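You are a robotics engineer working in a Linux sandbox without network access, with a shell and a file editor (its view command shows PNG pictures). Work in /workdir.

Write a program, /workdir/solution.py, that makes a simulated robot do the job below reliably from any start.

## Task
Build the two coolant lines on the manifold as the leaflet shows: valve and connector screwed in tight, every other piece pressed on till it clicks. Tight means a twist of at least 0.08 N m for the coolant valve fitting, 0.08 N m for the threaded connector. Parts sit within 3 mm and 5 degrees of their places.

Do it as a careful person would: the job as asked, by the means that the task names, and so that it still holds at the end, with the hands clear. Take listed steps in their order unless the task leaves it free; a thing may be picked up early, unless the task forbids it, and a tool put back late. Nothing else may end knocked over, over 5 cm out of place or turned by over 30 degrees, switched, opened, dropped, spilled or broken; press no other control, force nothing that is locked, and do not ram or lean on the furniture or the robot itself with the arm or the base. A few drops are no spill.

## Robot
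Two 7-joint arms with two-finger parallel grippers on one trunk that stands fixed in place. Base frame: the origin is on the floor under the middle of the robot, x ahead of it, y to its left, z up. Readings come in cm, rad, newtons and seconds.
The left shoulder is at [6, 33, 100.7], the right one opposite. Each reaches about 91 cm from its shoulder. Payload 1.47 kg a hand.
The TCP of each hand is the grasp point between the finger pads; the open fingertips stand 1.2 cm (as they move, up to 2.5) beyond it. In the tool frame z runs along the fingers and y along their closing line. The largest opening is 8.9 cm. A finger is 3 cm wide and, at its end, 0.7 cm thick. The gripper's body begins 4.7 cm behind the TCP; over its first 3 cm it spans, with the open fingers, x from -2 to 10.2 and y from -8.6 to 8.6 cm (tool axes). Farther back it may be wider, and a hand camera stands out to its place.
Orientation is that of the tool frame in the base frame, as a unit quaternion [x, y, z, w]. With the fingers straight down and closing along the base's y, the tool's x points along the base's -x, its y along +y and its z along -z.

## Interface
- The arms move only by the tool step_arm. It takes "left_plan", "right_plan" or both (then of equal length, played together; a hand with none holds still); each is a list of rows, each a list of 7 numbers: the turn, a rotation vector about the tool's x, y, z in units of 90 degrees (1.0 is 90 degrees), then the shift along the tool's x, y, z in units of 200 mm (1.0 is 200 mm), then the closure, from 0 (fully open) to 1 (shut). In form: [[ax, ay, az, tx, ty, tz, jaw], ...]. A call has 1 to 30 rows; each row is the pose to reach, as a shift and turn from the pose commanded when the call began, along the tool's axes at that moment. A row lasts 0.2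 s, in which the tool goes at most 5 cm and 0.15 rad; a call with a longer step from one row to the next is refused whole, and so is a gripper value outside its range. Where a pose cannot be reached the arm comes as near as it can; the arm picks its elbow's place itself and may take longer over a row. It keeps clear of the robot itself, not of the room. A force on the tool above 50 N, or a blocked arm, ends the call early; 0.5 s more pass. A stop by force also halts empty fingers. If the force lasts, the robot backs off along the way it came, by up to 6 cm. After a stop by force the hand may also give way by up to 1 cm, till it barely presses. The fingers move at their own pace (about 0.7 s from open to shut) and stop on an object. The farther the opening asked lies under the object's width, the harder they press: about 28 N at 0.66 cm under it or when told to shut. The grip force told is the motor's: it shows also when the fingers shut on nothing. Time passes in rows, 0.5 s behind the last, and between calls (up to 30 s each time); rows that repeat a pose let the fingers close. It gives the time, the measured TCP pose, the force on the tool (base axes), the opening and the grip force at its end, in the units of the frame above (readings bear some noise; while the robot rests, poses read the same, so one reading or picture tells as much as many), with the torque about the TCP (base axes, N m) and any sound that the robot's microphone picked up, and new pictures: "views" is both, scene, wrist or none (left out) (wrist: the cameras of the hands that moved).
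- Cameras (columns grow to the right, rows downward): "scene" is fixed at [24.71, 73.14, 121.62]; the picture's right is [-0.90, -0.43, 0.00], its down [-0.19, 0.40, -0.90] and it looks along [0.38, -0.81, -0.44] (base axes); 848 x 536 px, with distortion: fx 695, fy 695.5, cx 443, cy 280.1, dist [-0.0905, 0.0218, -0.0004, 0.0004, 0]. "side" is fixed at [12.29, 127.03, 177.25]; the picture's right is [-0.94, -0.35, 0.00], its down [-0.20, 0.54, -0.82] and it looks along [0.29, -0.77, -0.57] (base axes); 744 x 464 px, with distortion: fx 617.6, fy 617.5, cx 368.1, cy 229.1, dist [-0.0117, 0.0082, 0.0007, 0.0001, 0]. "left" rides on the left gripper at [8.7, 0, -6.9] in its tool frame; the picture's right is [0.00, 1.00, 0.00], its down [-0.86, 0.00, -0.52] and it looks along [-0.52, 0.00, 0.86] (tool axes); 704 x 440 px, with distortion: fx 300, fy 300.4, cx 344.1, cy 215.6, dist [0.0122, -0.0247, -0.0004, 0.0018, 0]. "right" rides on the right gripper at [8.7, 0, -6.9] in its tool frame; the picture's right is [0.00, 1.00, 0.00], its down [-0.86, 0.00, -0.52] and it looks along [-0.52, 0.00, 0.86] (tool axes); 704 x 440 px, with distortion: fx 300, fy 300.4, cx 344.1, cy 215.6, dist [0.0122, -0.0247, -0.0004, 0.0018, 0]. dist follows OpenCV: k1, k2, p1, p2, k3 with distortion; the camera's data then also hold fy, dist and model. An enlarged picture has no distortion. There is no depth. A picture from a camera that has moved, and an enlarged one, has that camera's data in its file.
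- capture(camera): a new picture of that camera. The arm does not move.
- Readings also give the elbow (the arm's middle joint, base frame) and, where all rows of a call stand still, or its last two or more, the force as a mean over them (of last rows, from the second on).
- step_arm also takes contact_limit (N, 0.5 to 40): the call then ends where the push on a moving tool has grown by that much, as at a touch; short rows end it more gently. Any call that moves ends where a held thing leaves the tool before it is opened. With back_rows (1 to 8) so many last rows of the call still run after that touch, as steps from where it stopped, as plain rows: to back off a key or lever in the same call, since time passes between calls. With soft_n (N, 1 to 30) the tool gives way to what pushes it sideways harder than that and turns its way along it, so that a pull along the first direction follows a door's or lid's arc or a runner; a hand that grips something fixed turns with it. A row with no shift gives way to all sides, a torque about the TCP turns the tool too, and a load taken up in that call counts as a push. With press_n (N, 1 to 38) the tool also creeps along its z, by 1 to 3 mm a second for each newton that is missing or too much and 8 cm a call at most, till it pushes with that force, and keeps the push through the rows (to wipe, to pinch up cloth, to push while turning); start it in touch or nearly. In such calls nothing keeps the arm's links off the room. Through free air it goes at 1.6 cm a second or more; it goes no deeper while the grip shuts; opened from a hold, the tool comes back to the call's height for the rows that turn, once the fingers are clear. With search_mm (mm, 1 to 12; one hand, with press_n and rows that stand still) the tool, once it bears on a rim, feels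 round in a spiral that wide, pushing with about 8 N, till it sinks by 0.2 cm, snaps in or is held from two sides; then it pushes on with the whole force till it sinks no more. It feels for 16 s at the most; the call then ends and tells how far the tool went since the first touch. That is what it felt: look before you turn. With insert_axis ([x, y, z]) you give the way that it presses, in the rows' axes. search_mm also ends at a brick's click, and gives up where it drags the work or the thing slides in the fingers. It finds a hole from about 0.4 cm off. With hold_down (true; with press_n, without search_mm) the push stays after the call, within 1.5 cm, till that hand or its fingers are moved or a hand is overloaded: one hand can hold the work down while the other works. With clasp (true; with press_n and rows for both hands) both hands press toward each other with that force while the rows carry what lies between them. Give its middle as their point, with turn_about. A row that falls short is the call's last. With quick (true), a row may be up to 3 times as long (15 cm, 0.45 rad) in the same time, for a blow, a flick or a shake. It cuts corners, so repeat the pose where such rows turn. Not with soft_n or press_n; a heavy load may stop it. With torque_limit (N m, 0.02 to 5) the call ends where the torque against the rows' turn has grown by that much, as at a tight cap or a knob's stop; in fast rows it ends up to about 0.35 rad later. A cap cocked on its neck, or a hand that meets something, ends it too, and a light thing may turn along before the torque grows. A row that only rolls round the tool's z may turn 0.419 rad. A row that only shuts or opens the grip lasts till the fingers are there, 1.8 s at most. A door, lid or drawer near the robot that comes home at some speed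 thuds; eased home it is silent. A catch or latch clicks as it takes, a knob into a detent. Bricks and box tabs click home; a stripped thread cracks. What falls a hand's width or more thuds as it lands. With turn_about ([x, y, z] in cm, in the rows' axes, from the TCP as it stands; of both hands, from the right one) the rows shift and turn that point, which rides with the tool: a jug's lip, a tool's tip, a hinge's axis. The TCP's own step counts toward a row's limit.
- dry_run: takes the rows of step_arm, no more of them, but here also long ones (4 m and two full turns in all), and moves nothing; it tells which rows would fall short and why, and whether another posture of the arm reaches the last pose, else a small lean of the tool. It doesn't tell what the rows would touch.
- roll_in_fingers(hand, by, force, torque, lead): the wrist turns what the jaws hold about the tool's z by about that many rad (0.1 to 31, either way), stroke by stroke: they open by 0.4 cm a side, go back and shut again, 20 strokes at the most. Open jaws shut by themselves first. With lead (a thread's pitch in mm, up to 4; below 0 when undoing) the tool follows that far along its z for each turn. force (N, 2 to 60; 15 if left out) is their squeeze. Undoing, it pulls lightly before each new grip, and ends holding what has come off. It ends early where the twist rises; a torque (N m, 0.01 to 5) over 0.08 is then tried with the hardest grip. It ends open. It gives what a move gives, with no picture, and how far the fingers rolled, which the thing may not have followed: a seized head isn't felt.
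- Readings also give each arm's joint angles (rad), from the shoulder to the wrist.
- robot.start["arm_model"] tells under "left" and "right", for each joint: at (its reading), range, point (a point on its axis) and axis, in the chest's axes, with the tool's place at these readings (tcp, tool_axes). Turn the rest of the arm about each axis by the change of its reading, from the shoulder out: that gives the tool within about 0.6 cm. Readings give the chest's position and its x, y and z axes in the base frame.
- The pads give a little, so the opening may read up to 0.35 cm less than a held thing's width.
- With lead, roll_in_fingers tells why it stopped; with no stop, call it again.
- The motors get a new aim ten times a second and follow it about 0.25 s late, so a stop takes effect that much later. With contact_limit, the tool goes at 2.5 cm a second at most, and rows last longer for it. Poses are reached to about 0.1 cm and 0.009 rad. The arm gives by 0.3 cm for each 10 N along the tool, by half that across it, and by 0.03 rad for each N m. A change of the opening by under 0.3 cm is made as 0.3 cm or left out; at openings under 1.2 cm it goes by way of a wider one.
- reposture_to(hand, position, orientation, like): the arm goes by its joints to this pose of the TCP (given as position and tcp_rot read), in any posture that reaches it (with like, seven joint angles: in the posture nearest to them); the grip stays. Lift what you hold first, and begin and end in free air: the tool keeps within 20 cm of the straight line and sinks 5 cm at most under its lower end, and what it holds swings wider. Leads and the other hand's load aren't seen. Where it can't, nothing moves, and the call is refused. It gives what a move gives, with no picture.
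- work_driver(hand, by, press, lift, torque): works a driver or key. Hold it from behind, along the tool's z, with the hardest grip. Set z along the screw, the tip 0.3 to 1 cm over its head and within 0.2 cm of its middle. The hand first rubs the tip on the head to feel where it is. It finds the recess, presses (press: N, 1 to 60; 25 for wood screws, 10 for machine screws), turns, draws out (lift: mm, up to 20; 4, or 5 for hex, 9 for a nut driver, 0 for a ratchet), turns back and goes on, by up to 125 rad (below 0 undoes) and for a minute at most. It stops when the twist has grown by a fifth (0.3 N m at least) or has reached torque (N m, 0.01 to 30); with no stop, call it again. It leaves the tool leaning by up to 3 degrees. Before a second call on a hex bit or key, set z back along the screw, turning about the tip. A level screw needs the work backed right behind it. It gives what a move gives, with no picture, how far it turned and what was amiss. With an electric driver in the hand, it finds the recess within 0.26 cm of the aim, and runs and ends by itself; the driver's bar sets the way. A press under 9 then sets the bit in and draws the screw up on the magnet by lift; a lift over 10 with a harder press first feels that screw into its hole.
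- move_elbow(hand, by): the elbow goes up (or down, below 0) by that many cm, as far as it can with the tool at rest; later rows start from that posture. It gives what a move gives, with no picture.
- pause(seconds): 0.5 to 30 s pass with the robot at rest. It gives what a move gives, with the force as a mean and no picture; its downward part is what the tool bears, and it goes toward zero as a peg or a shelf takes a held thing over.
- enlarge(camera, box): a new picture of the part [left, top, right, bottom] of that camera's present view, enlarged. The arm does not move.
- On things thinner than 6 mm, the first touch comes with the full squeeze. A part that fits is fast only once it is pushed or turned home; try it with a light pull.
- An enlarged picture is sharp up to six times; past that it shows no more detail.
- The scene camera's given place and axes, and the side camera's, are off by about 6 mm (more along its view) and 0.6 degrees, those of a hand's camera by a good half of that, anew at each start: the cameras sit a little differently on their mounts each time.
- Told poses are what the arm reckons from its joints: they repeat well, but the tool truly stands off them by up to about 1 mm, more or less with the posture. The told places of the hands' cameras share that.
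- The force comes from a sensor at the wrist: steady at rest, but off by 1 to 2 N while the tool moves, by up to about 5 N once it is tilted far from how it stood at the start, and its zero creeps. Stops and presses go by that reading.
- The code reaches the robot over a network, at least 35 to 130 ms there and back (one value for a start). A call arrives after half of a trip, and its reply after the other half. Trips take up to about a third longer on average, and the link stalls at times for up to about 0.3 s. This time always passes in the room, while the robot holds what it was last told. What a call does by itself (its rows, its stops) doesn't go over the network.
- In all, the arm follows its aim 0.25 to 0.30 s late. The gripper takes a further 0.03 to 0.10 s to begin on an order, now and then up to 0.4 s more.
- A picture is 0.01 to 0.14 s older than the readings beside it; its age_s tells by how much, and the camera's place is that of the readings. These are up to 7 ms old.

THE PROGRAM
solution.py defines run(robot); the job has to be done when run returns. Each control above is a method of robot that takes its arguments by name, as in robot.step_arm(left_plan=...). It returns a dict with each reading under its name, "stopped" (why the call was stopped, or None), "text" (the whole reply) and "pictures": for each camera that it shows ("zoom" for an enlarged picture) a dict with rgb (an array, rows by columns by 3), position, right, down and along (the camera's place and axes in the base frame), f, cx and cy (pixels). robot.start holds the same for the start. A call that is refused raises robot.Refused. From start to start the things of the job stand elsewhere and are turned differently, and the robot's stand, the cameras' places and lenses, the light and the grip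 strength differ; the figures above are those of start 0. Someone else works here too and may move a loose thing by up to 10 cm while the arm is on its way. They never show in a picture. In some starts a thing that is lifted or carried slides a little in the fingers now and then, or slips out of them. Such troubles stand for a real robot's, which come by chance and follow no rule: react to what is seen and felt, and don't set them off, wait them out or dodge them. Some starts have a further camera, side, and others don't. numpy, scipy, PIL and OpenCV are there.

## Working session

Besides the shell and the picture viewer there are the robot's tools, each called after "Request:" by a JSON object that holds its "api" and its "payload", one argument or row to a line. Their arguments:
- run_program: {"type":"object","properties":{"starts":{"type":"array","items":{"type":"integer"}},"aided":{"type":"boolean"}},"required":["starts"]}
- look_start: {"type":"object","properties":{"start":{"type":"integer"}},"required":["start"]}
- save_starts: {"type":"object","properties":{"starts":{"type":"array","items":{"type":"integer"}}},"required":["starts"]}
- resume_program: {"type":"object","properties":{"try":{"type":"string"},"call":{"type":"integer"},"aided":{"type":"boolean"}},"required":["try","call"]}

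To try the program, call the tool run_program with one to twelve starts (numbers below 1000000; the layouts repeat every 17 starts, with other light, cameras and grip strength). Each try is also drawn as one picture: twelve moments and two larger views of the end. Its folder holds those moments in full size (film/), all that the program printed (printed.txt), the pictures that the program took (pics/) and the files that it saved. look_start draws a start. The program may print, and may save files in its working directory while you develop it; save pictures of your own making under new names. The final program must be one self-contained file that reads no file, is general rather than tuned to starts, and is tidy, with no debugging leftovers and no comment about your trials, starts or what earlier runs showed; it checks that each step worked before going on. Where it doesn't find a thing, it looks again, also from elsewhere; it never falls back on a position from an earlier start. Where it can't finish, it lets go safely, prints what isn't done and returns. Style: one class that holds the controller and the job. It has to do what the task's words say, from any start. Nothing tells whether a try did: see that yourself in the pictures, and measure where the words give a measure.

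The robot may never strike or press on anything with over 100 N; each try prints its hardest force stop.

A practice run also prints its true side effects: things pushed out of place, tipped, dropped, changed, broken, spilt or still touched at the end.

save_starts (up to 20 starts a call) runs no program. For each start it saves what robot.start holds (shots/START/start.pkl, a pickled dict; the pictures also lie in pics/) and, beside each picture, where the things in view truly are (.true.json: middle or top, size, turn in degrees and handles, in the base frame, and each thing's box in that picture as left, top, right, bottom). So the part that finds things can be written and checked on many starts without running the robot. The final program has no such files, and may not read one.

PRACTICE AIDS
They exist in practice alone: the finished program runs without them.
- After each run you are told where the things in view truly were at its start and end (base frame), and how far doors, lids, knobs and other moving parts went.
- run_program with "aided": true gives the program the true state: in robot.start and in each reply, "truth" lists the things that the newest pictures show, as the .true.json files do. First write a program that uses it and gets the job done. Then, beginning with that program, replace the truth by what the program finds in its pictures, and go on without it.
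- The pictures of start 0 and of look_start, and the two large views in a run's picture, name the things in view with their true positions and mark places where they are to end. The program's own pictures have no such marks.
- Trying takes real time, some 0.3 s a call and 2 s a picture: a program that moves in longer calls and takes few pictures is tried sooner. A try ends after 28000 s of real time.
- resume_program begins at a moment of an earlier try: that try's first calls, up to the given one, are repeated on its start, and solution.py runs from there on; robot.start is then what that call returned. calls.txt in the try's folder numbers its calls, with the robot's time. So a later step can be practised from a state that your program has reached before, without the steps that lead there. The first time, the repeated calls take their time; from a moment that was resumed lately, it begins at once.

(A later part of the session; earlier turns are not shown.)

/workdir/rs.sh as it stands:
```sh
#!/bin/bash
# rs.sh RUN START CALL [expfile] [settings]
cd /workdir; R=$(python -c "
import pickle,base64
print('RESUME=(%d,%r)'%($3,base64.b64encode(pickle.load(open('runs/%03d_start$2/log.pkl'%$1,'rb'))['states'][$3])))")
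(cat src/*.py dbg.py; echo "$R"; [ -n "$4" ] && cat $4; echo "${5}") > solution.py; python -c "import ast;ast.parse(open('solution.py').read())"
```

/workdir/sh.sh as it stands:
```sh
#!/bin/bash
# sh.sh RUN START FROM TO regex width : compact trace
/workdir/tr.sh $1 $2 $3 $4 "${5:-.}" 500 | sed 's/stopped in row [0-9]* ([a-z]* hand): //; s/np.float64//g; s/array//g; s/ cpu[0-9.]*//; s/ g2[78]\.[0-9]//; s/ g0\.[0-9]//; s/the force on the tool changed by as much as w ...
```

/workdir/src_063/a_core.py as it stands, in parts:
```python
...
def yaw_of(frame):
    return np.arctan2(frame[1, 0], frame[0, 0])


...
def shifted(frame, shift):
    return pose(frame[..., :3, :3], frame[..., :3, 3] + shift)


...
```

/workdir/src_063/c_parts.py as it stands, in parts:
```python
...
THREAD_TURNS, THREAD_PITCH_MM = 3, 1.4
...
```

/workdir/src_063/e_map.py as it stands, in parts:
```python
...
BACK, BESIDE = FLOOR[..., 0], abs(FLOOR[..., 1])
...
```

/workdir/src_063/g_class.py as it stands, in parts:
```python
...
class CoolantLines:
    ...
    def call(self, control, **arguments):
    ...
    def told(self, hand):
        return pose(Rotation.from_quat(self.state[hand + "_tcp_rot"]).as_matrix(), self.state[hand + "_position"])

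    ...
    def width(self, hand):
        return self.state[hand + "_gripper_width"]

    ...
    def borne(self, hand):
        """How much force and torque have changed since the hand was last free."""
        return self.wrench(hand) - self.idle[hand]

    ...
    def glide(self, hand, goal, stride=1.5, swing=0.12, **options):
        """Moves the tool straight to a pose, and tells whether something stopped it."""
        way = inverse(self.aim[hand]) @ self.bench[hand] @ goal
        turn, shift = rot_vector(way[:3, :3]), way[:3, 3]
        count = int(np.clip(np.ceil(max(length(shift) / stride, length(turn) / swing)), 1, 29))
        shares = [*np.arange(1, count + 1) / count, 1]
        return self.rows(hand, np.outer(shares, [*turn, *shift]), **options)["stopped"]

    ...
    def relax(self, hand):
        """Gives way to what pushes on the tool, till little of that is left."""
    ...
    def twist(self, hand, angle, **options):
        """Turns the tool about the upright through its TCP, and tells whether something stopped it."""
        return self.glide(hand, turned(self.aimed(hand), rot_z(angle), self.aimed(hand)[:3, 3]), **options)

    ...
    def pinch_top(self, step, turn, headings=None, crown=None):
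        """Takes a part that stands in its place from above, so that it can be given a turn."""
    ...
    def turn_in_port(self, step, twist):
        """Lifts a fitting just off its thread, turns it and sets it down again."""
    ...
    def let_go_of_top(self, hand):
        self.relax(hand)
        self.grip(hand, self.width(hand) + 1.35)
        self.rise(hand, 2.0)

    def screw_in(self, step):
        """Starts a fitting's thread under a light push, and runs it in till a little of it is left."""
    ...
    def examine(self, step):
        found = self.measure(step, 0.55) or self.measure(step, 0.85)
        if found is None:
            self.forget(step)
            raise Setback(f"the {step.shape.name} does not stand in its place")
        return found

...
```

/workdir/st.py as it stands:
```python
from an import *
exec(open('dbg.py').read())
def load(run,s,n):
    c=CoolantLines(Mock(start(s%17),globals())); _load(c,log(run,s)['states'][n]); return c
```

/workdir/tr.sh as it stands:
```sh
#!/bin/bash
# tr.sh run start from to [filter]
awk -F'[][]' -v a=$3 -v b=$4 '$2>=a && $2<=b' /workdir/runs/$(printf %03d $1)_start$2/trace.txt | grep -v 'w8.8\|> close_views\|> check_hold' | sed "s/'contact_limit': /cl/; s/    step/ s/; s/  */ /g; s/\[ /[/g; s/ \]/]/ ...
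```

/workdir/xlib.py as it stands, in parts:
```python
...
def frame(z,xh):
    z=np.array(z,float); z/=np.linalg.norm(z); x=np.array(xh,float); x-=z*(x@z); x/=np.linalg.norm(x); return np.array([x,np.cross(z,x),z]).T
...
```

```bash
cd /workdir && ./sh.sh 63 69 660 700 . 190 | tail -32; echo; ./sh.sh 63 69 1005 1052 . 190 | tail -40
```

```text
[662] s l p[0.03 -3.6 7.5] F[2.6 2.3 0.2] Tz0.06 w1.47 aim-p[-0.01 -0.02 0.01] n8 q[0.36 0.97 0.2 1.09 -0.19 1.09 -0.62]
[663] s l p[0.03 -3.59 7.5] F[0.8 1.6 0.5] Tz0.08 w1.47 aim-p[0. -0.01 -0.] n2 q[0.36 0.97 0.2 1.09 -0.19 1.1 -0.62]
[664] s l p[0.03 -3.62 7.5] F[0.4 0.7 0.1] Tz0.0 w2.83 aim-p[-0. 0.03 0.] n2 q[0.36 0.97 0.2 1.09 -0.19 1.1 -0.62]
[665] s l {cl8} p[0.02 -3.64 11.08] F[0.4 0.7 0.2] Tz-0.01 w2.83 aim-p[0.01 0.02 -0.01] n4 q[0.36 0.93 0.2 1.06 -0.18 1.17 -0.62]
[665] > examine connector
[668] go l n14 p[-0.43 -4.03 12.42] q[0.62 0.79 0.07 1.38 -0.89 1.01 -1.27] dq0.01
[672] go l n36 p[-7.08 -5.08 7.78] q[0.13 0.9 0.58 2.15 0.31 -0.94 1.01] dq0.01
[673] elbow 1.5 moved0.04 q[0.34 0.82 0.32 2.17 0.24 -0.9 1.25] dq0.16
[674] < examine connector {'high': 0.057, 'twist': -0.0, 'askew': 0.01}
[674] > carry_out short hose
[674] > take short hose
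[674] fitting_pinch left merit3.11 val3.84 w2.00 d0.72 z[0.34 -0. -0.94] axis[0.94 -0. -0.34] foot[-1.48 0. 2.54]
[678] go l n13 p[3.87 7.48 7.41] q[0.35 0.7 -0.03 1.94 0.09 -0.2 0.76] dq0.02
[681] go l n19 p[7.78 7.92 10.69] q[0.32 0.9 0.07 1.18 -0.45 0.94 -0.27] dq0.02
[682] fitting_pinch left merit2.30 val2.90 w2.00 d0.57 z[0.5 -0. -0.87] axis[-0.87 0. -0.49] foot[0.86 -0. 2.77]
[683] go l n9 p[12.69 7.38 8.58] q[0.33 0.93 -0.06 1.33 -0.25 0.4 0.5] dq0.02
[685] s l p[12.68 7.37 8.57] F[0.3 0.7 -0.2] Tz-0.05 w3.15 aim-p[-0.1 0.08 -0.04] n2 q[0.33 0.93 -0.06 1.33 -0.25 0.4 0.51]
[686] s l {cl8} p[12.63 7.39 5.26] F[0.2 0.5 -0.1] Tz-0.04 w3.15 aim-p[-0.05 0.06 -0.03] n4 q[0.34 0.99 -0.07 1.32 -0.25 0.35 0.53]
[687] s l {cl3} p[12.57 7.47 2.96] F[0.5 0.8 0.] Tz-0.06 w3.15 TOUCH aim-p[0. 0. 0.] n10 q[0.35 1.04 -0.1 1.3 -0.26 0.32 0.54]
[688] s l p[12.57 7.47 2.97] F[0.4 0.8 0.1] Tz-0.05 w3.15 aim-p[-0. -0. 0.01] n2 q[0.35 1.04 -0.1 1.3 -0.26 0.32 0.54]
[689] s l p[12.57 7.46 2.99] F[0.8 0.4 0.5] Tz-0.04 w1.95 aim-p[-0. 0.01 -0.01] n2 q[0.35 1.04 -0.1 1.3 -0.26 0.32 0.54]
[690] s l {cl8} p[12.58 7.48 4.45] F[0.2 0.8 -0.3] Tz-0.07 w1.95 aim-p[-0.01 -0.02 0.04] n5 q[0.35 1. -0.09 1.31 -0.26 0.34 0.54]
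[691] s l {cl8} p[12.6 7.49 7.97] F[0.3 0.6 -0.1] Tz-0.04 w1.95 aim-p[-0.02 -0.01 -0.02] n4 q[0.34 0.93 -0.08 1.33 -0.25 0.39 0.52]
[692] < check_hold axis[-0.87 0. -0.49] x[0.11 0.97 -0.2] foot[0.89 -0. 2.74]
[692] > set_on short hose
[693] s l p[10.01 7.35 8.11] F[0.6 0.7 0.1] Tz-0.07 w1.95 aim-p[-0. 0.03 -0.07] n11 q[0.17 0.84 0.14 1.57 0.26 0.15 0.96]
[694] s l p[9.96 7.37 11.81] F[0.4 0.9 -0.2] Tz-0.12 w0.0 g23.2 heard: thud the held thing left the tool heard: thud aim-p[0. 0. 0.] n11 q[0.1 0.85 0.42 1.66 0.83 -0.39 1.46]
[694] !! Setback: the arm did not get through: the held thing left the tool; the commanded pose is now the measured one.
[694] > recover 
[695] s l p[9.96 7.35 11.82] F[0.7 0.6 -0.3] Tz-0.1 w0.8 aim-p[-0. 0.02 -0.01] n2 q[0.1 0.85 0.42 1.66 0.83 -0.39 1.46]
[696] s l {cl15} p[9.97 7.33 12.79] F[0.7 0.6 0.] Tz-0.11 w0.8 aim-p[-0.01 0.02 0.03] n2 q[0.12 0.83 0.39 1.66 0.86 -0.37 1.45]
[696] > survey 

[1005] s r p[-2.02 -1.9 14.03] F[-2.1 0.5 17.5] Tz-0.14 w1.95 aim-p[-0.04 -0.2 -1.29] n3 q[0.93 1.25 -0.25 1.58 0.68 -1.29 -0.]
[1006] s r p[-2.02 -1.87 13.99] F[-2. -0.4 18.7] Tz-0.15 w1.95 aim-p[-0.09 -0.24 -1.38] n3 q[0.93 1.25 -0.25 1.58 0.69 -1.29 -0.01]
[1007] s r p[-2.06 -1.94 13.73] F[-0.3 1.2 16.7] Tz-0.08 w1.95 heard: snap heard: snap aim-p[-0.1 -0.22 -1.25] n3 q[0.93 1.26 -0.24 1.58 0.68 -1.29 0.]
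[1008] s r p[-2.08 -1.97 13.74] F[-0.2 -0.7 3.1] Tz-0.21 w1.95 aim-p[0.02 0.03 -0.01] n5 q[0.93 1.26 -0.24 1.57 0.69 -1.3 -0.]
[1009] s r p[-2.07 -2. 13.76] F[1.6 1.1 0.7] Tz-0.15 w1.95 aim-p[0.04 -0.02 0.1] n2 q[0.93 1.26 -0.24 1.58 0.68 -1.3 0.]
[1010] s r p[-2.12 -1.98 13.77] F[-1.6 1.1 -0.1] Tz-0.16 w2.88 aim-p[0.05 -0.02 -0.01] n2 q[0.93 1.26 -0.24 1.58 0.68 -1.3 0.]
[1011] s r {cl8} p[-2.17 -1.95 18.92] F[-1.2 0.7 0.1] Tz-0.11 w2.88 aim-p[0.05 -0.03 -0.02] n5 q[0.94 1.1 -0.25 1.7 0.66 -1.27 -0.02]
[1011] > examine round nozzle
[1014] go r n14 p[-7.88 -2.56 14.53] q[0.58 0.59 0.07 2.23 0.15 -0.72 0.68] dq0.02
[1017] go r n22 p[-3.36 -3.06 21.13] q[0.81 0.69 -0.08 1.3 -0.71 1.16 -0.62] dq0.01
[1018] < examine round nozzle {'high': 0.014, 'twist': 0.0, 'askew': 0.014}
[1018] > carry_out long hose
[1018] > take long hose
[1018] fitting_pinch left merit3.16 val3.58 w2.00 d0.77 z[0.15 0.09 -0.98] axis[0.98 -0. 0.17] foot[-2.39 0. 1.37]
[1020] go r n18 p[-9.07 -34.44 27.11] q[0.36 -0.14 -0.27 2.31 -0.16 0.47 0.2] dq0.02
[1022] go r n15 p[-25.04 -33.21 33.17] q[0.16 -0.39 -0.01 2.18 -0.01 1.36 1.65] dq0.02
[1027] go l n22 p[-5.67 -9.95 15.2] q[0.26 0.59 0.41 1.68 -0.41 0.59 1.86] dq0.01
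[1028] elbow 0.1 moved0.05 q[0.28 0.58 0.37 1.68 -0.37 0.58 1.84] dq0.38
[1032] go l n30 p[-2.72 -10.11 11.61] q[0.36 0.97 0.57 1.12 -0.87 1.23 -0.61] dq0.03
[1033] elbow 1.1 moved0.08 q[0.5 0.91 0.3 1.14 -0.64 1.13 -0.69] dq0.38
[1034] fitting_pinch left merit3.16 val3.73 w2.00 d0.83 z[0.15 0.09 -0.98] axis[0.98 -0. 0.19] foot[-2.37 -0. 1.29]
[1036] go l n25 p[-1.73 -11.85 17.82] q[0.62 0.94 0.04 0.85 -0.2 1.28 1.22] dq0.02
[1038] s l p[-1.75 -11.88 17.73] F[0.9 0.1 -1.] Tz0.01 w3.19 aim-p[0.07 -0.01 0.02] n2 q[0.62 0.94 0.04 0.85 -0.2 1.28 1.22]
[1039] s l {cl8} p[-1.73 -11.9 5.04] F[0.9 0.3 -0.9] Tz0.01 w3.19 aim-p[0.05 0.01 -0.01] n10 q[0.62 1.07 0.02 1. -0.21 1.02 1.26]
[1040] s l {cl3} p[-1.56 -11.89 2.75] F[0.9 0.3 -0.9] Tz0.0 w3.19 aim-p[-0.12 0. 0.08] n10 q[0.62 1.11 0.02 0.98 -0.21 0.99 1.26]
[1041] s l p[-1.57 -11.89 2.78] F[1. -0.2 -0.4] Tz0.01 w1.95 aim-p[-0.11 0. 0.05] n2 q[0.62 1.11 0.02 0.98 -0.21 0.99 1.26]
[1042] s l {cl8} p[-1.56 -11.93 4.27] F[0.8 0. -1.1] Tz0.0 w1.95 aim-p[-0.01 0.04 0.01] n4 q[0.62 1.09 0.02 0.98 -0.21 1.01 1.26]
[1043] s l {cl8} p[-1.56 -11.92 10.97] F[0.8 0. -1.1] Tz0.01 w1.95 aim-p[0. -0.01 0.02] n6 q[0.62 0.99 0.02 0.95 -0.2 1.13 1.24]
[1044] < check_hold axis[0.98 -0. 0.19] x[-0.01 -1. 0.06] foot[-2.45 -0. 1.22]
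[1044] > set_on long hose
[1045] s l p[0.05 -11.93 18.09] F[0.7 -0.1 -1.4] Tz-0.04 w1.95 aim-p[-0.03 -0.02 0.] n8 q[0.49 0.6 0.08 1.76 -0.16 0.03 1.19]
[1046] s l p[-0.48 -7.06 22.49] F[0.9 -0.3 -1.5] Tz0.02 w0.0 g22.4 heard: thud the held thing left the tool heard: thud aim-p[0. 0. 0.] n9 q[1.27 0.9 -0.74 1.99 0.47 -0.77 0.87]
[1046] !! Setback: the arm did not get through: the held thing left the tool; the commanded pose is now the measured one.
[1046] > recover 
[1047] s l p[-0.47 -7.07 22.52] F[1. -0.1 -1.2] Tz-0.02 w0.8 heard: thud, thud heard: thud, thud aim-p[-0.01 0.01 -0.03] n2 q[1.27 0.9 -0.74 1.98 0.47 -0.77 0.87]
[1048] s l {cl15} p[-0.45 -7.06 23.49] F[1.2 0.1 -1.6] Tz-0.06 w0.8 aim-p[-0.02 -0.01 0.03] n2 q[1.28 0.87 -0.75 1.99 0.46 -0.75 0.86]
[1048] > survey 
[1051] go l n18 p[-13.73 31.69 8.81] q[0.79 0.94 -0.9 2.7 -0.17 -1.29 0.74] dq0.01
[1052] elbow 5.5 moved0.01 q[0.29 0.66 -0.38 2.72 -0.06 -1.25 0.25] dq0.22
```

```bash
cd /workdir && cat > w12.py <<'E'
import re,glob,os
for f in sorted(glob.glob('runs/0[4-9]*_start*/trace.txt')):
    L=open(f).read().splitlines(); last=''; n0=0
    pr=open(os.path.dirname(f)+'/printed.txt').read() if os.path.exists(os.path.dirname(f)+'/printed.txt') else ''
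    for i,l in enumerate(L):
        m=re.match(r'\[(\d+)\] > (take|set_on|lay_down) (.*)',l)
        if m: last=m.group(2)+' '+m.group(3) if m.group(2)!='lay_down' else 'lay '+last[5:]; 
        if 'left the tool' in l and '!!' not in l:
            p=re.search(r'p\[([^\]]*)\]',l).group(1).split()
            nf=any('not to be found' in x for x in L[i:])
            print(f[5:17],l.split(']')[0][1:],last,[round(float(x)) for x in p],'LOST' if nf else '')
E
python w12.py; grep -n "FRONT\|BACK" src/e_map.py | head; python - <<'E'
from st import *
L=log(63,69); g=L['snaps'][0][0]
print([ (round(BACK[i,0] if BACK.ndim==2 else BACK[i],1)) for i in np.flatnonzero((g>=0).any(1))[[0,-1]]])
E
```

```text
047_start2/t 577 set_on branch [0, -4, 16] 
053_start3/t 849 lay n flat nozzle [3, -5, 18] 
053_start5/t 410 take long hose [10, 1, 7] 
053_start5/t 1049 set_on long hose [8, 0, 20] 
054_start1/t 816 set_on flat nozzle [6, -7, 22] 
054_start12/ 181 lay round nozzle [2, 6, 8] 
054_start7/t 471 set_on branch [-5, -23, 12] LOST
056_start1/t 956 lay flat nozzle [10, 6, 8] 
059_start10/ 578 lay valve [7, 21, 8] 
059_start10/ 1094 set_on short hose [-6, -17, 8] 
059_start19/ 256 set_on valve [-1, 5, 10] 
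059_start21/ 495 lay connector [7, -11, 8] 
059_start21/ 608 set_on connector [0, -12, 8] 
059_start21/ 978 set_on long hose [0, -23, 10] 
059_start22/ 362 lay flat nozzle [10, -11, 7] 
059_start3/t 338 take round nozzle [13, 0, 7] 
059_start3/t 941 set_on round nozzle [6, 5, 20] 
059_start3/t 1070 set_on round nozzle [5, 4, 14] 
060_start31/ 257 lay round nozzle [12, 12, 7] 
060_start31/ 386 lay ranch [6, -2, 9] 
060_start42/ 655 take connector [-2, 23, 8] 
060_start42/ 1162 set_on round nozzle [9, 13, 8] 
063_start61/ 1097 set_on flat nozzle [10, -14, 8] 
063_start63/ 950 set_on flat nozzle [2, 22, 9] 
063_start64/ 199 lay branch [9, 13, 7] 
063_start69/ 694 set_on short hose [10, 7, 12] LOST
063_start69/ 1046 set_on long hose [0, -7, 22] LOST
063_start75/ 811 set_on long hose [9, -9, 12] 
6:BACK, BESIDE = FLOOR[..., 0], abs(FLOOR[..., 1])
26:    cells = np.clip(((points[..., :2] - CORNER) / CELL + 0.5).astype(int), 0, np.array(BACK.shape) - 1)
39:    return cv2.warpPerspective(image.astype(np.float32), lens @ view.to_camera[:3] @ cells, BACK.shape[::-1],
69:    return np.where(BACK < -16, VOID, np.maximum(np.where(BESIDE < 26, 6, TALLEST), (BACK - 14) * LEAFLET_SLOPE))
75:    boards = np.zeros(BACK.shape, np.uint8)
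138:    front = BACK[np.argmax((bare & (BESIDE < 30)).sum(1) * CELL > 20), 0]
139:    reach = np.where(bare & (BACK < 20), BACK, 12).max(0, keepdims=True).astype(np.float32)
145:    area = (BACK > front) & (BACK < back)
153:    heights = np.where(BACK > back - 0.3, np.maximum(base, 0.4 + (BACK - back) * LEAFLET_SLOPE), heights)
154:    heights = np.where(BACK < front + 0.7, np.where(BACK < front - 0.5, VOID, base), heights)
[np.float64(-12.8), np.float64(39.8)]
```

View /workdir/runs/063_start69/film.png

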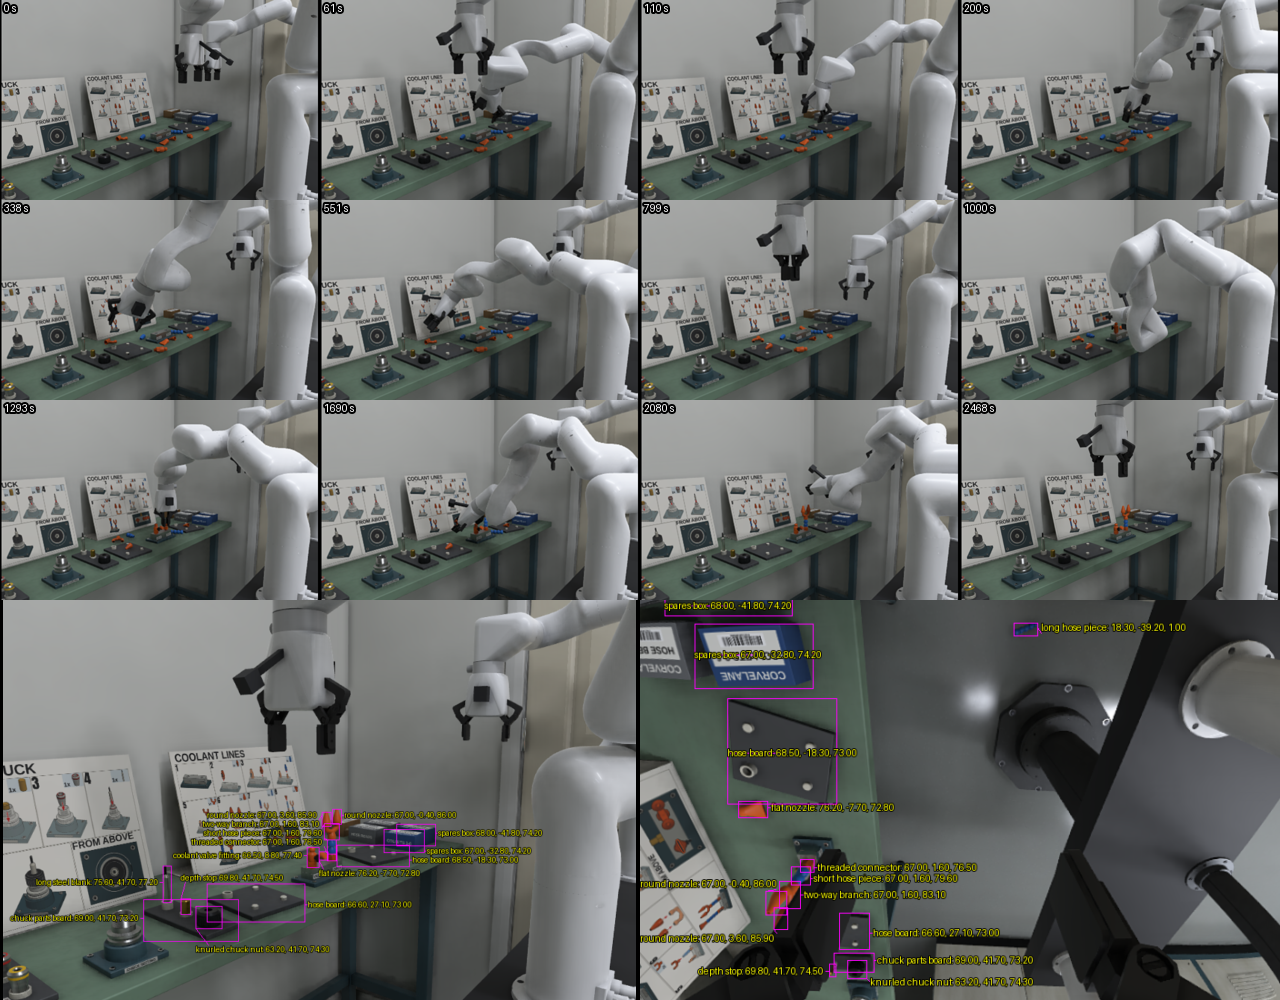

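```bash
cd /workdir && cat > x3.py <<'E'
def EXP(s,robot):
    import builtins
    st=s.steps[0]; s.step=st
    def yaw():
        s.N[0]+=1; T=[t for t in robot.capture(camera=s.active)['truth'] if 'valve' in t['name']]
        return (T[0]['yaw'],T[0]['centre'][2]) if T else None
    def t(tag): builtins.print(tag,yaw(),'Tz%.2f'%s.borne(s.active)[5],'z%.2f'%s.tool(s.active)[2,3],'tool%.1f'%np.degrees(yaw_of(s.tool(s.active))))
    t('start')
    hand, tool = s.pinch_top(st, -0.8 * Z); t('pinched')
    s.glide(hand, shifted(tool, -0.3 * Z), 0.1); t('pushed')
    s.twist(hand, -0.8); t('twisted')
    s.glide(hand, s.tool(hand))
    s.call("roll_in_fingers", hand=hand, by=THREAD_TURNS * 2 * np.pi - 1.3, force=15, torque=0.06, lead=THREAD_PITCH_MM)
    s.aim[hand], st.part.frame[2, 3] = s.told(hand), st.frame[2, 3]; t('rolled')
    s.let_go_of_top(hand); t('let go')
    def curve(n,d):
        out=[]
        for i in range(n):
            s.twist(hand,d); y=yaw(); out.append(f"{y and y[0]}:{100*s.borne(hand)[5]:.0f}")
        builtins.print(' '.join(out))
    hand=s.pinch_top(st,-1.9*Z)[0]; t('pinched'); curve(14,-0.07); s.let_go_of_top(hand); t('let go')
    f=s.examine(st); print(vars(f))
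    hand = s.pinch_top(st, -0.4 * Z, headings=(90, 270), crown=(2.4, 2.15))[0]; t('body'); curve(8,-0.05); s.relax(hand); t('relaxed'); curve(16,0.06); s.let_go_of_top(hand); t('let go')
    f=s.examine(st); print(vars(f))
    hand=s.pinch_top(st,0.8*Z)[0]; t('pinched')
    r=s.call("roll_in_fingers", hand=hand, by=-(THREAD_TURNS+0.5) * 2 * np.pi, force=15, lead=-THREAD_PITCH_MM); s.aim[hand]=s.told(hand)
    builtins.print([l for l in r['text'].splitlines() if not l.startswith(('left','right','clock','chest'))],s.width(hand)); t('undone')
    s.glide(hand, shifted(s.tool(hand), -0.5 * Z), 0.08, contact_limit=4); t('lowered')
    s.let_go_of_top(hand); t('let go')
    f=s.examine(st); print(vars(f))
E
./rs.sh 63 64 479 x3.py
```

```text
(no output)
```

Request:
{"api": "resume_program", "payload": {
  "try": "063_start64",
  "call": 479,
  "aided": true
}}

```text
start 64: the program ran to its end; ended at 1181 s after 161 calls; force stops 0; side effects: none; picture: runs/064_start64/film.png
truly, at the start (base frame, cm): coolant valve fitting middle [74.1, 16.3, 73.3], turned -68.0 degrees; threaded connector middle [73.9, -24.9, 73.0], turned 0.0 degrees; short hose piece middle [65.1, 10.6, 73.4], turned -155.0 degrees; two-way branch middle [61.7, 19.0, 73.9], turned 108.0 degrees; round nozzle middle [59.8, 4.2, 72.8], turned 155.0 degrees; round nozzle middle [63.5, -17.0, 72.8], turned -121.0 degrees; long hose piece middle [53.4, -37.3, 73.0], turned 87.0 degrees; flat nozzle middle [71.0, -18.8, 72.8], turned 137.0 degrees; knurled chuck nut middle [58.2, 31.7, 74.3], turned -90.0 degrees; hose board middle [65.2, 19.0, 73.0], turned -93.0 degrees; depth stop middle [64.8, 31.7, 74.5], turned -90.0 degrees; long steel blank middle [70.6, 31.7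, 77.2], turned -90.0 degrees; chuck parts board middle [64.0, 31.7, 73.2], turned -90.0 degrees; hose board middle [63.0, -28.5, 73.0], turned -95.0 degrees; spares box middle [62.0, -42.8, 74.2], turned 4.0 degrees; spares box middle [63.0, -51.8, 74.2], turned -3.0 degrees
truly, at the end (base frame, cm): coolant valve fitting middle [62.5, -1.1, 77.8], turned 107.0 degrees; threaded connector middle [58.0, 7.6, 73.0], turned -90.0 degrees; short hose piece middle [65.2, 10.6, 73.3], turned -153.0 degrees; two-way branch middle [65.2, 18.4, 73.9], turned -45.0 degrees; round nozzle middle [62.8, -28.6, 73.8], turned -94.0 degrees; round nozzle middle [70.8, 6.8, 72.8], turned -136.0 degrees; long hose piece middle [53.4, -37.3, 73.0], turned 87.0 degrees; flat nozzle middle [71.6, -17.0, 72.8], turned 90.0 degrees; hose board middle [63.0, -28.5, 73.0], turned -95.0 degrees; hose board middle [65.2, 19.0, 73.0], turned -93.0 degrees; coolant line leaflet middle [86.5, -14.9, 86.7], turned -86.0 degrees; knurled chuck nut middle [58.2, 31.7, 74.3], turned -90.0 degrees; spares box middle [62.0, -42.8, 74.2], turned 4.0 degrees; depth stop middle [64.8, 31.7, 74.5], turned -90.0 degrees; chuck parts board middle [64.0, 31.7, 73.2], turned -90.0 degrees; long steel blank middle [70.6, 31.7, 77.2], turned -90.0 degrees
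start (-77.0, 77.8) Tz-0.02 z13.33 tool139.8
pinched (-77.0, 77.8) Tz0.02 z9.90 tool73.2
pushed (-77.0, 77.8) Tz0.03 z9.90 tool73.1
twisted (-122.0, 77.8) Tz0.02 z9.88 tool27.5
rolled (-46.0, 77.4) Tz0.00 z9.50 tool-78.5
let go (-46.0, 77.4) Tz0.00 z12.91 tool-78.5
pinched (-49.0, 77.4) Tz0.01 z9.35 tool13.2
-53.0:3 -57.0:5 -61.0:7 -65.0:9 -69.0:11 -70.0:11 -73.0:14 -77.0:16 -77.0:15 -77.0:21 -77.0:16 -77.0:15 -77.0:12 -77.0:15
let go (-77.0, 77.4) Tz0.00 z12.90 tool-42.2
[547] {'high': np.float64(0.11525344164764761), 'twist': np.float64(0.23004822163502892), 'askew': np.float64(0.23005761937442304)}
body (-77.0, 77.4) Tz0.00 z7.63 tool13.3
-77.0:31 -77.0:21 -77.0:17 -77.0:18 -77.0:27 -77.0:27 -77.0:45 -77.0:39
relaxed (-77.0, 77.4) Tz0.05 z7.63 tool-8.8
-73.0:-12 -70.0:-13 -67.0:-12 -63.0:-9 -60.0:-6 -56.0:-5 -53.0:-4 -49.0:1 -46.0:0 -42.0:-1 -39.0:-1 -36.0:-1 -32.0:1 -29.0:0 -26.0:-2 -22.0:-1
let go (-22.0, 77.4) Tz0.00 z12.47 tool46.1
[615] {'high': np.float64(0.1537809145334394), 'twist': np.float64(1.177370906763141), 'askew': np.float64(1.177371608064452)}
pinched (-22.0, 77.4) Tz0.00 z9.52 tool67.6
['fingers rolled: -14.835', 'strokes: 6'] 2.23
undone (107.0, 77.8) Tz0.01 z9.95 tool-162.7
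lowered (107.0, 77.8) Tz0.00 z9.95 tool-162.7
let go (107.0, 77.8) Tz0.00 z12.50 tool-162.7
[640] {'high': np.float64(0.4592099911860233), 'twist': np.float64(-2.8349941195859043), 'askew': np.float64(2.8350150675265837)}
calls 640 clock 1181 cpu 7
```

```bash
cd /workdir && ./sh.sh 63 64 432 479 . 200 | grep -v "go \|elbow\|close_views" | sed 's/ q\[.* \([-0-9.]*\)\]/ q7 \1/'; ./sh.sh 63 64 0 418 'valve' 150; grep -v "^left\|^right" runs/064_start64/calls.txt | tail -32 | cut -c1-200
```

```text
[433] fitting_pinch right merit2.26 val3.28 w3.16 d0.45 z[0.23 -0.25 -0.94] axis[0.94 0. -0.34] foot[-2.93 0.49 3.03]
[438] s r p[11.29 -4.43 12.43] F[-0. 0.2 -0.3] Tz-0.03 w4.32 aim-p[-0.01 -0.06 0.04] n2 q7 -1.61
[439] s r {cl8} p[11.25 -4.49 5.14] F[0.1 0. -0.1] Tz-0.03 w4.32 aim-p[0.03 -0. 0.02] n6 q7 -1.55
[440] s r {cl3} p[11.33 -4.42 2.94] F[-0.1 0.2 -0.4] Tz-0.03 w4.32 aim-p[-0.05 -0.07 0.02] n10 q7 -1.54
[441] s r p[11.33 -4.42 2.95] F[-0.1 0.3 -0.4] Tz-0.03 w3.17 aim-p[-0.05 -0.07 0.01] n2 q7 -1.54
[442] s r {cl8} p[11.41 -4.39 4.38] F[-0. 0.1 -0.6] Tz-0.03 w3.17 aim-p[-0.08 -0.03 0.07] n4 q7 -1.56
[443] s r {cl8} p[11.38 -4.43 7.94] F[-0. 0.1 -0.5] Tz-0.03 w3.17 aim-p[0.03 0.04 -0.06] n4 q7 -1.58
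[444] < check_hold axis[0.94 0. -0.34] x[-0.33 -0.31 -0.89] foot[-2.96 0.5 3.03]
[444] > set_on valve
[448] s r {cl8} p[-1.8 3.07 9.38] F[0.2 -0.3 -0.7] Tz0.0 w3.17 aim-p[-0. -0.05 0.04] n2 q7 -0.21
[449] < check_hold axis[0.94 0. -0.34] x[-0.33 -0.31 -0.89] foot[-2.96 0.5 3.03]
[450] s r {cl8} p[-1.86 3.03 8.77] F[0. -0.2 -0.4] Tz-0.03 w3.17 aim-p[0.06 -0.01 -0.05] n3 q7 -0.21
[451] s r {cl8} p[-1.72 3. 8.24] F[0.2 -0.1 -0.6] Tz-0.02 w3.17 aim-p[-0.08 0.02 -0.02] n4 q7 -0.21
[452] s r {cl4} p[-1.79 3.03 7.07] F[0.7 -0.3 -0.3] Tz0.04 w3.17 TOUCH aim-p[0. 0. 0.] n17 q7 -0.22
[453] s r p[-1.79 3.03 7.07] F[0.6 -0.5 -0.4] Tz0.05 w3.17 aim-p[0. 0. 0.] n2 q7 -0.22
[454] s r p[-1.79 3.03 7.08] F[0.6 -0.5 -0.5] Tz0.05 w4.04 aim-p[0. 0. -0.01] n2 q7 -0.22
[455] s r {cl8} p[-1.83 3. 12.28] F[0.3 -0.1 -0.4] Tz-0.02 w4.04 aim-p[0.04 0.03 0.06] n5 q7 -0.2
[455] > examine valve
[461] < examine valve {'high': 0.605, 'twist': -1.255, 'askew': 1.255}
[461] > turn_in_port valve
[463] s r p[-0. 3.63 12.9] F[-0.1 -0.2 -0.6] Tz-0.03 w2.76 aim-p[0. -0.03 0.] n2 q7 0.19
[464] s r {cl8} p[-0.06 3.6 11.46] F[-0.3 0.1 -0.5] Tz-0.02 w2.76 aim-p[0.06 0. -0.06] n2 q7 0.2
[465] s r {cl8} p[0.05 3.6 9.86] F[0.1 -0.3 -0.2] Tz-0.02 w2.76 aim-p[-0.05 0. 0.04] n7 q7 0.19
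[466] s r p[0.03 3.63 9.84] F[-0.4 1. -0.4] Tz-0.02 w1.48 aim-p[0.02 -0.03 0.02] n2 q7 0.19
[467] s r p[-0.02 3.64 10.14] F[0.1 -0.5 -0.7] Tz-0.03 w1.48 aim-p[0.02 -0.04 0.03] n5 q7 0.19
[468] s r p[-0.05 3.59 10.16] F[-0.3 -0. -0.7] Tz-0.02 w1.48 aim-p[0.05 0.01 0.01] n14 q7 -1.19
[469] s r {cl4} p[-0.03 3.63 9.87] F[0.3 1. -0.4] Tz-0.03 w1.48 TOUCH aim-p[0. 0. 0.] n8 q7 -1.19
[470] s r p[-0.03 3.63 9.87] F[0.2 1.5 -0.3] Tz-0.02 w1.48 aim-p[0. -0. 0.] n2 q7 -1.19
[471] s r p[-0.03 3.58 9.86] F[-0.2 -0.1 -0.3] Tz-0.02 w2.83 aim-p[-0. 0.05 0.01] n2 q7 -1.19
[472] s r {cl8} p[-0.04 3.56 12.95] F[0. -0.1 -0.7] Tz-0.02 w2.83 aim-p[0.01 0.02 0.01] n4 q7 -1.2
[472] > examine valve
[479] < examine valve {'high': 0.531, 'twist': 0.232, 'askew': 0.232}
[479] > screw_in valve
[357] > move_aside valve
[357] > take valve
[418] > carry_out valve
[418] > take valve
609 1071.7 s step_arm
610 1074.1 s step_arm
611 1077.1 s step_arm
612 1077.1 s enlarge
613 1079.6 s step_arm
614 1082.0 s step_arm
615 1082.1 s enlarge
616 1084.7 s step_arm
617 1087.5 s step_arm
618 1089.1 s step_arm
619 1090.5 s step_arm
620 1092.3 s step_arm
621 1093.5 s step_arm
622 1093.5 s capture
623 1156.5 s roll_in_fingers
624 1156.5 s capture
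625 1158.3 s step_arm
626 1158.4 s capture
627 1159.4 s step_arm
628 1160.6 s step_arm
629 1162.4 s step_arm
630 1162.5 s capture
631 1163.9 s step_arm
632 1167.0 s step_arm
633 1169.6 s step_arm
634 1172.4 s step_arm
635 1175.0 s step_arm
636 1176.4 s move_elbow
637 1176.5 s enlarge
638 1178.8 s step_arm
639 1181.2 s step_arm
640 1181.3 s enlarge
```

```bash
cd /workdir && python - <<'E'
from st import *
print(sorted(log(64,64)['states']))
E
cat > x4.py <<'E'
def EXP(s,robot):
    import builtins
    st=s.steps[0]; s.step=st
    def yaw():
        s.N[0]+=1; T=[t for t in robot.capture(camera=s.active)['truth'] if 'valve' in t['name']]
        return (T[0]['yaw'],T[0]['centre'][2]) if T else None
    def t(tag): builtins.print(tag,yaw(),'F',s.borne(s.active)[[2,5]],'z%.2f'%s.tool(s.active)[2,3],'tool%.1f'%np.degrees(yaw_of(s.tool(s.active))))
    def curve(n,d):
        out=[]
        for i in range(n):
            s.twist(hand,d); y=yaw(); out.append(f"{y and y[0]}:{100*s.borne(hand)[5]:.0f}")
        builtins.print(' '.join(out))
    f=s.examine(st); print(vars(f))
    hand,tool=s.pinch_top(st,1.0*Z); t('pinched')
    curve(3,0.1)
    s.glide(hand, shifted(s.tool(hand), 0.27 * Z), 0.1); t('lifted')
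    curve(3,0.2)
    s.glide(hand, shifted(s.tool(hand), -0.5 * Z), 0.08, contact_limit=4); t('lowered')
    curve(3,0.1)
    s.let_go_of_top(hand); t('let go')
    f=s.examine(st); print(vars(f))
    for _ in range(5):
        turn=(0.0-f.twist+0.5)%(2*np.pi)-0.5
        if abs(turn)>0.035:
            s.turn_in_port(st,min(turn,2)); t('turned'); f=s.examine(st); print(vars(f))
    s.screw_in(st); t('screwed')
    hand=s.pinch_top(st,-1.9*Z)[0]; t('pinched'); curve(16,-0.07); s.let_go_of_top(hand); t('let go')
E
./rs.sh 64 64 632 x4.py
```

```text
[539, 608, 630]Traceback (most recent call last):
  File "<string>", line 3, in <module>
    print('RESUME=(%d,%r)'%(632,base64.b64encode(pickle.load(open('runs/%03d_start64/log.pkl'%64,'rb'))['states'][632])))
                                                 ~~~~~~~~~~~~~~~~~~~~~~~~~~~~~~~~~~~~~~~~~~~~~~~~~~~~~~~~~~~~~~~~^^^^^
KeyError: 632
```

```bash
cd /workdir && ./rs.sh 64 64 630 x4.py
```

```text
(no output)
```

Request:
{"api": "resume_program", "payload": {
  "try": "064_start64",
  "call": 630,
  "aided": true
}}

```text
start 64: the program ran to its end; ended at 1367 s after 126 calls; force stops 0; side effects: none; picture: runs/065_start64/film.png
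truly, at the start (base frame, cm): coolant valve fitting middle [74.1, 16.3, 73.3], turned -68.0 degrees; threaded connector middle [73.9, -24.9, 73.0], turned 0.0 degrees; short hose piece middle [65.1, 10.6, 73.4], turned -155.0 degrees; two-way branch middle [61.7, 19.0, 73.9], turned 108.0 degrees; round nozzle middle [59.8, 4.2, 72.8], turned 155.0 degrees; round nozzle middle [63.5, -17.0, 72.8], turned -121.0 degrees; long hose piece middle [53.4, -37.3, 73.0], turned 87.0 degrees; flat nozzle middle [71.0, -18.8, 72.8], turned 137.0 degrees; knurled chuck nut middle [58.2, 31.7, 74.3], turned -90.0 degrees; hose board middle [65.2, 19.0, 73.0], turned -93.0 degrees; depth stop middle [64.8, 31.7, 74.5], turned -90.0 degrees; long steel blank middle [70.6, 31.7, 77.2], turned -90.0 degrees; chuck parts board middle [64.0, 31.7, 73.2], turned -90.0 degrees; hose board middle [63.0, -28.5, 73.0], turned -95.0 degrees; spares box middle [62.0, -42.8, 74.2], turned 4.0 degrees; spares box middle [63.0, -51.8, 74.2], turned -3.0 degrees
truly, at the end (base frame, cm): coolant valve fitting middle [61.5, -1.3, 77.4], turned -77.0 degrees; threaded connector middle [58.0, 7.6, 73.0], turned -90.0 degrees; short hose piece middle [65.2, 10.6, 73.3], turned -153.0 degrees; two-way branch middle [65.2, 18.4, 73.9], turned -45.0 degrees; round nozzle middle [62.8, -28.6, 73.8], turned -94.0 degrees; round nozzle middle [70.8, 6.8, 72.8], turned -136.0 degrees; long hose piece middle [53.4, -37.3, 73.0], turned 87.0 degrees; flat nozzle middle [71.6, -17.0, 72.8], turned 90.0 degrees; hose board middle [65.2, 19.0, 73.0], turned -93.0 degrees; coolant line leaflet middle [86.5, -14.9, 86.7], turned -86.0 degrees; hose board middle [63.0, -28.5, 73.0], turned -95.0 degrees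; depth stop middle [64.8, 31.7, 74.5], turned -90.0 degrees; knurled chuck nut middle [58.2, 31.7, 74.3], turned -90.0 degrees; long steel blank middle [70.6, 31.7, 77.2], turned -90.0 degrees; chuck parts board middle [64.0, 31.7, 73.2], turned -90.0 degrees; spares box middle [62.0, -42.8, 74.2], turned 4.0 degrees
[642] {'high': np.float64(0.44905518114564985), 'twist': np.float64(-2.829846421666638), 'askew': np.float64(2.8298741017783064)}
pinched (107.0, 77.8) F [-0.2  -0.01] z9.73 tool18.0
113.0:-1 119.0:-1 124.0:0
lifted (124.0, 77.8) F [-6.4   0.02] z9.74 tool34.9
136.0:2 147.0:1 158.0:1
lowered (158.0, 77.8) F [-0.3   0.01] z9.76 tool69.0
164.0:0 169.0:-3 175.0:-1
let go (175.0, 77.8) F [0. 0.] z12.85 tool86.2
[680] {'high': np.float64(0.5408759483184236), 'twist': np.float64(-1.6478112094205795), 'askew': np.float64(1.6478146748022893)}
turned (-90.0, 77.8) F [0. 0.] z12.89 tool120.0
[701] {'high': np.float64(0.5410186009234781), 'twist': np.float64(-0.004538764625807416), 'askew': np.float64(0.004655118187033587)}
screwed (-55.0, 77.4) F [0. 0.] z12.90 tool-1.2
pinched (-55.0, 77.4) F [0.8  0.01] z9.34 tool30.3
-59.0:7 -63.0:10 -67.0:10 -70.0:8 -71.0:12 -74.0:13 -77.0:17 -77.0:18 -77.0:18 -77.0:16 -77.0:15 -77.0:15 -77.0:18 -77.0:20 -77.0:16 -77.0:15
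let go (-77.0, 77.4) F [0. 0.] z12.91 tool-33.8
calls 756 clock 1366 cpu 7
```

```bash
cd /workdir && cat > x5.py <<'E'
def EXP(s,robot):
    import builtins
    st=s.steps[0]; s.step=st
    def yaw():
        s.N[0]+=1; T=[t for t in robot.capture(camera=s.active)['truth'] if 'valve' in t['name']]
        return (T[0]['yaw'],T[0]['centre'][2],T[0]['tilt']) if T else None
    def t(tag): builtins.print(tag,yaw(),'F',s.borne(s.active)[[2,5]],'p',s.tool(s.active)[:3,3],'tool%.1f'%np.degrees(yaw_of(s.tool(s.active))),'w',s.width(s.active))
    def curve(n,d):
        out=[]
        for i in range(n):
            s.twist(hand,d); y=yaw(); out.append(f"{y and y[0]}:{100*s.borne(hand)[5]:.0f}")
        builtins.print(' '.join(out))
    f=s.examine(st); print(vars(f))
    hand,tool=s.pinch_top(st,1.0*Z); t('pinched')
    r=s.call("roll_in_fingers", hand=hand, by=-3 * np.pi, force=15, lead=-THREAD_PITCH_MM); s.aim[hand]=s.told(hand)
    builtins.print([l for l in r['text'].splitlines() if not l.startswith(('left','right','chest'))]); t('undone')
    if s.width(hand)>1.8: s.opening[hand]=s.width(hand)
    s.glide(hand, shifted(s.tool(hand), -1.0 * Z), 0.08, contact_limit=4); t('lowered')
    s.let_go_of_top(hand); t('let go')
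    f=s.examine(st); print(vars(f))
    for _ in range(6):
        turn=(0.0-f.twist+0.3)%(2*np.pi)-0.3
        if abs(turn)>0.035:
            s.turn_in_port(st,min(turn-0.15*(turn>0.6),2)); t('turned'); f=s.examine(st); print(vars(f))
    s.screw_in(st); t('screwed')
    hand=s.pinch_top(st,-1.9*Z)[0]; t('pinched'); curve(16,-0.07); s.let_go_of_top(hand); t('let go')
E
./rs.sh 64 64 630 x5.py
```

```text
(no output)
```

Request:
{"api": "resume_program", "payload": {
  "try": "064_start64",
  "call": 630,
  "aided": true
}}

```text
start 64: the program ran to its end; ended at 1467 s after 172 calls; force stops 0; side effects: none; picture: runs/066_start64/film.png
truly, at the start (base frame, cm): coolant valve fitting middle [74.1, 16.3, 73.3], turned -68.0 degrees; threaded connector middle [73.9, -24.9, 73.0], turned 0.0 degrees; short hose piece middle [65.1, 10.6, 73.4], turned -155.0 degrees; two-way branch middle [61.7, 19.0, 73.9], turned 108.0 degrees; round nozzle middle [59.8, 4.2, 72.8], turned 155.0 degrees; round nozzle middle [63.5, -17.0, 72.8], turned -121.0 degrees; long hose piece middle [53.4, -37.3, 73.0], turned 87.0 degrees; flat nozzle middle [71.0, -18.8, 72.8], turned 137.0 degrees; knurled chuck nut middle [58.2, 31.7, 74.3], turned -90.0 degrees; hose board middle [65.2, 19.0, 73.0], turned -93.0 degrees; depth stop middle [64.8, 31.7, 74.5], turned -90.0 degrees; long steel blank middle [70.6, 31.7, 77.2], turned -90.0 degrees; chuck parts board middle [64.0, 31.7, 73.2], turned -90.0 degrees; hose board middle [63.0, -28.5, 73.0], turned -95.0 degrees; spares box middle [62.0, -42.8, 74.2], turned 4.0 degrees; spares box middle [63.0, -51.8, 74.2], turned -3.0 degrees
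truly, at the end (base frame, cm): coolant valve fitting middle [61.5, -1.1, 77.4], turned -104.0 degrees; threaded connector middle [58.0, 7.6, 73.0], turned -90.0 degrees; short hose piece middle [65.2, 10.6, 73.3], turned -153.0 degrees; two-way branch middle [65.2, 18.4, 73.9], turned -45.0 degrees; round nozzle middle [62.8, -28.6, 73.8], turned -94.0 degrees; round nozzle middle [70.8, 6.8, 72.8], turned -136.0 degrees; long hose piece middle [53.4, -37.3, 73.0], turned 87.0 degrees; flat nozzle middle [71.6, -17.0, 72.8], turned 90.0 degrees; hose board middle [65.2, 19.0, 73.0], turned -93.0 degrees; coolant line leaflet middle [86.5, -14.9, 86.7], turned -86.0 degrees; hose board middle [63.0, -28.5, 73.0], turned -95.0 degrees; depth stop middle [64.8, 31.7, 74.5], turned -90.0 degrees; knurled chuck nut middle [58.2, 31.7, 74.3], turned -90.0 degrees; long steel blank middle [70.6, 31.7, 77.2], turned -90.0 degrees; chuck parts board middle [64.0, 31.7, 73.2], turned -90.0 degrees; spares box middle [62.0, -42.8, 74.2], turned 4.0 degrees
[642] {'high': np.float64(0.46375846334286913), 'twist': np.float64(-2.8386739741188407), 'askew': np.float64(2.8391473290928997)}
pinched (107.0, 77.8, 0) F [0.1  0.01] p [0.04 3.62 9.69] tool17.2 w 1.48
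['clock: 1199.1', 'fingers rolled: -3.316', 'strokes: 2', 'stopped: it has come off its thread and is still held']
undone (-63.0, 78.4, 0) F [-0.1  0. ] p [ 0.01  3.56 10.31] tool-152.9 w 1.48
lowered (-63.0, 77.8, 0) F [0.3  0.01] p [-0.02  3.62  9.78] tool-152.9 w 1.48
let go (-63.0, 77.8, 0) F [0. 0.] p [-0.03  3.59 12.8 ] tool-152.9 w 2.83
[664] {'high': np.float64(0.5830177864421549), 'twist': np.float64(0.45216589998392115), 'askew': np.float64(0.4521974950767081)}
turned (52.0, 77.8, 0) F [0. 0.] p [-0.03  3.74 12.98] tool110.4 w 2.83
[684] {'high': np.float64(0.5384059132657466), 'twist': np.float64(2.4706202089919964), 'askew': np.float64(2.4706213634872243)}
turned (-179.0, 77.8, 0) F [0. 0.] p [ 0.09  3.63 12.89] tool76.0 w 2.83
[702] {'high': np.float64(0.5168349580026848), 'twist': np.float64(-1.5440311337130739), 'askew': np.float64(1.54408622596476)}
turned (-99.0, 77.8, 0) F [0. 0.] p [-0.01  3.55 12.92] tool81.3 w 2.83
[726] {'high': np.float64(0.529018256367997), 'twist': np.float64(-0.1734670085375123), 'askew': np.float64(0.1734712606585905)}
turned (-89.0, 77.8, 0) F [0. 0.] p [ 0.06  3.56 12.9 ] tool0.2 w 2.83
[746] {'high': np.float64(0.5429138323081297), 'twist': np.float64(0.033469078146625156), 'askew': np.float64(0.03356598651729955)}
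screwed (-40.0, 77.4, 0) F [0. 0.] p [-0.04  3.74 12.98] tool-89.0 w 2.83
pinched (-41.0, 77.4, 0) F [0.7 0. ] p [0.01 3.61 9.36] tool1.8 w 1.48
-45.0:0 -49.0:0 -53.0:0 -57.0:1 -61.0:2 -65.0:1 -69.0:1 -73.0:2 -77.0:1 -81.0:2 -84.0:5 -88.0:7 -92.0:8 -96.0:6 -100.0:12 -104.0:16
let go (-104.0, 77.4, 0) F [0. 0.] p [-0.02  3.6  12.96] tool-61.8 w 2.83
calls 802 clock 1467 cpu 9
```

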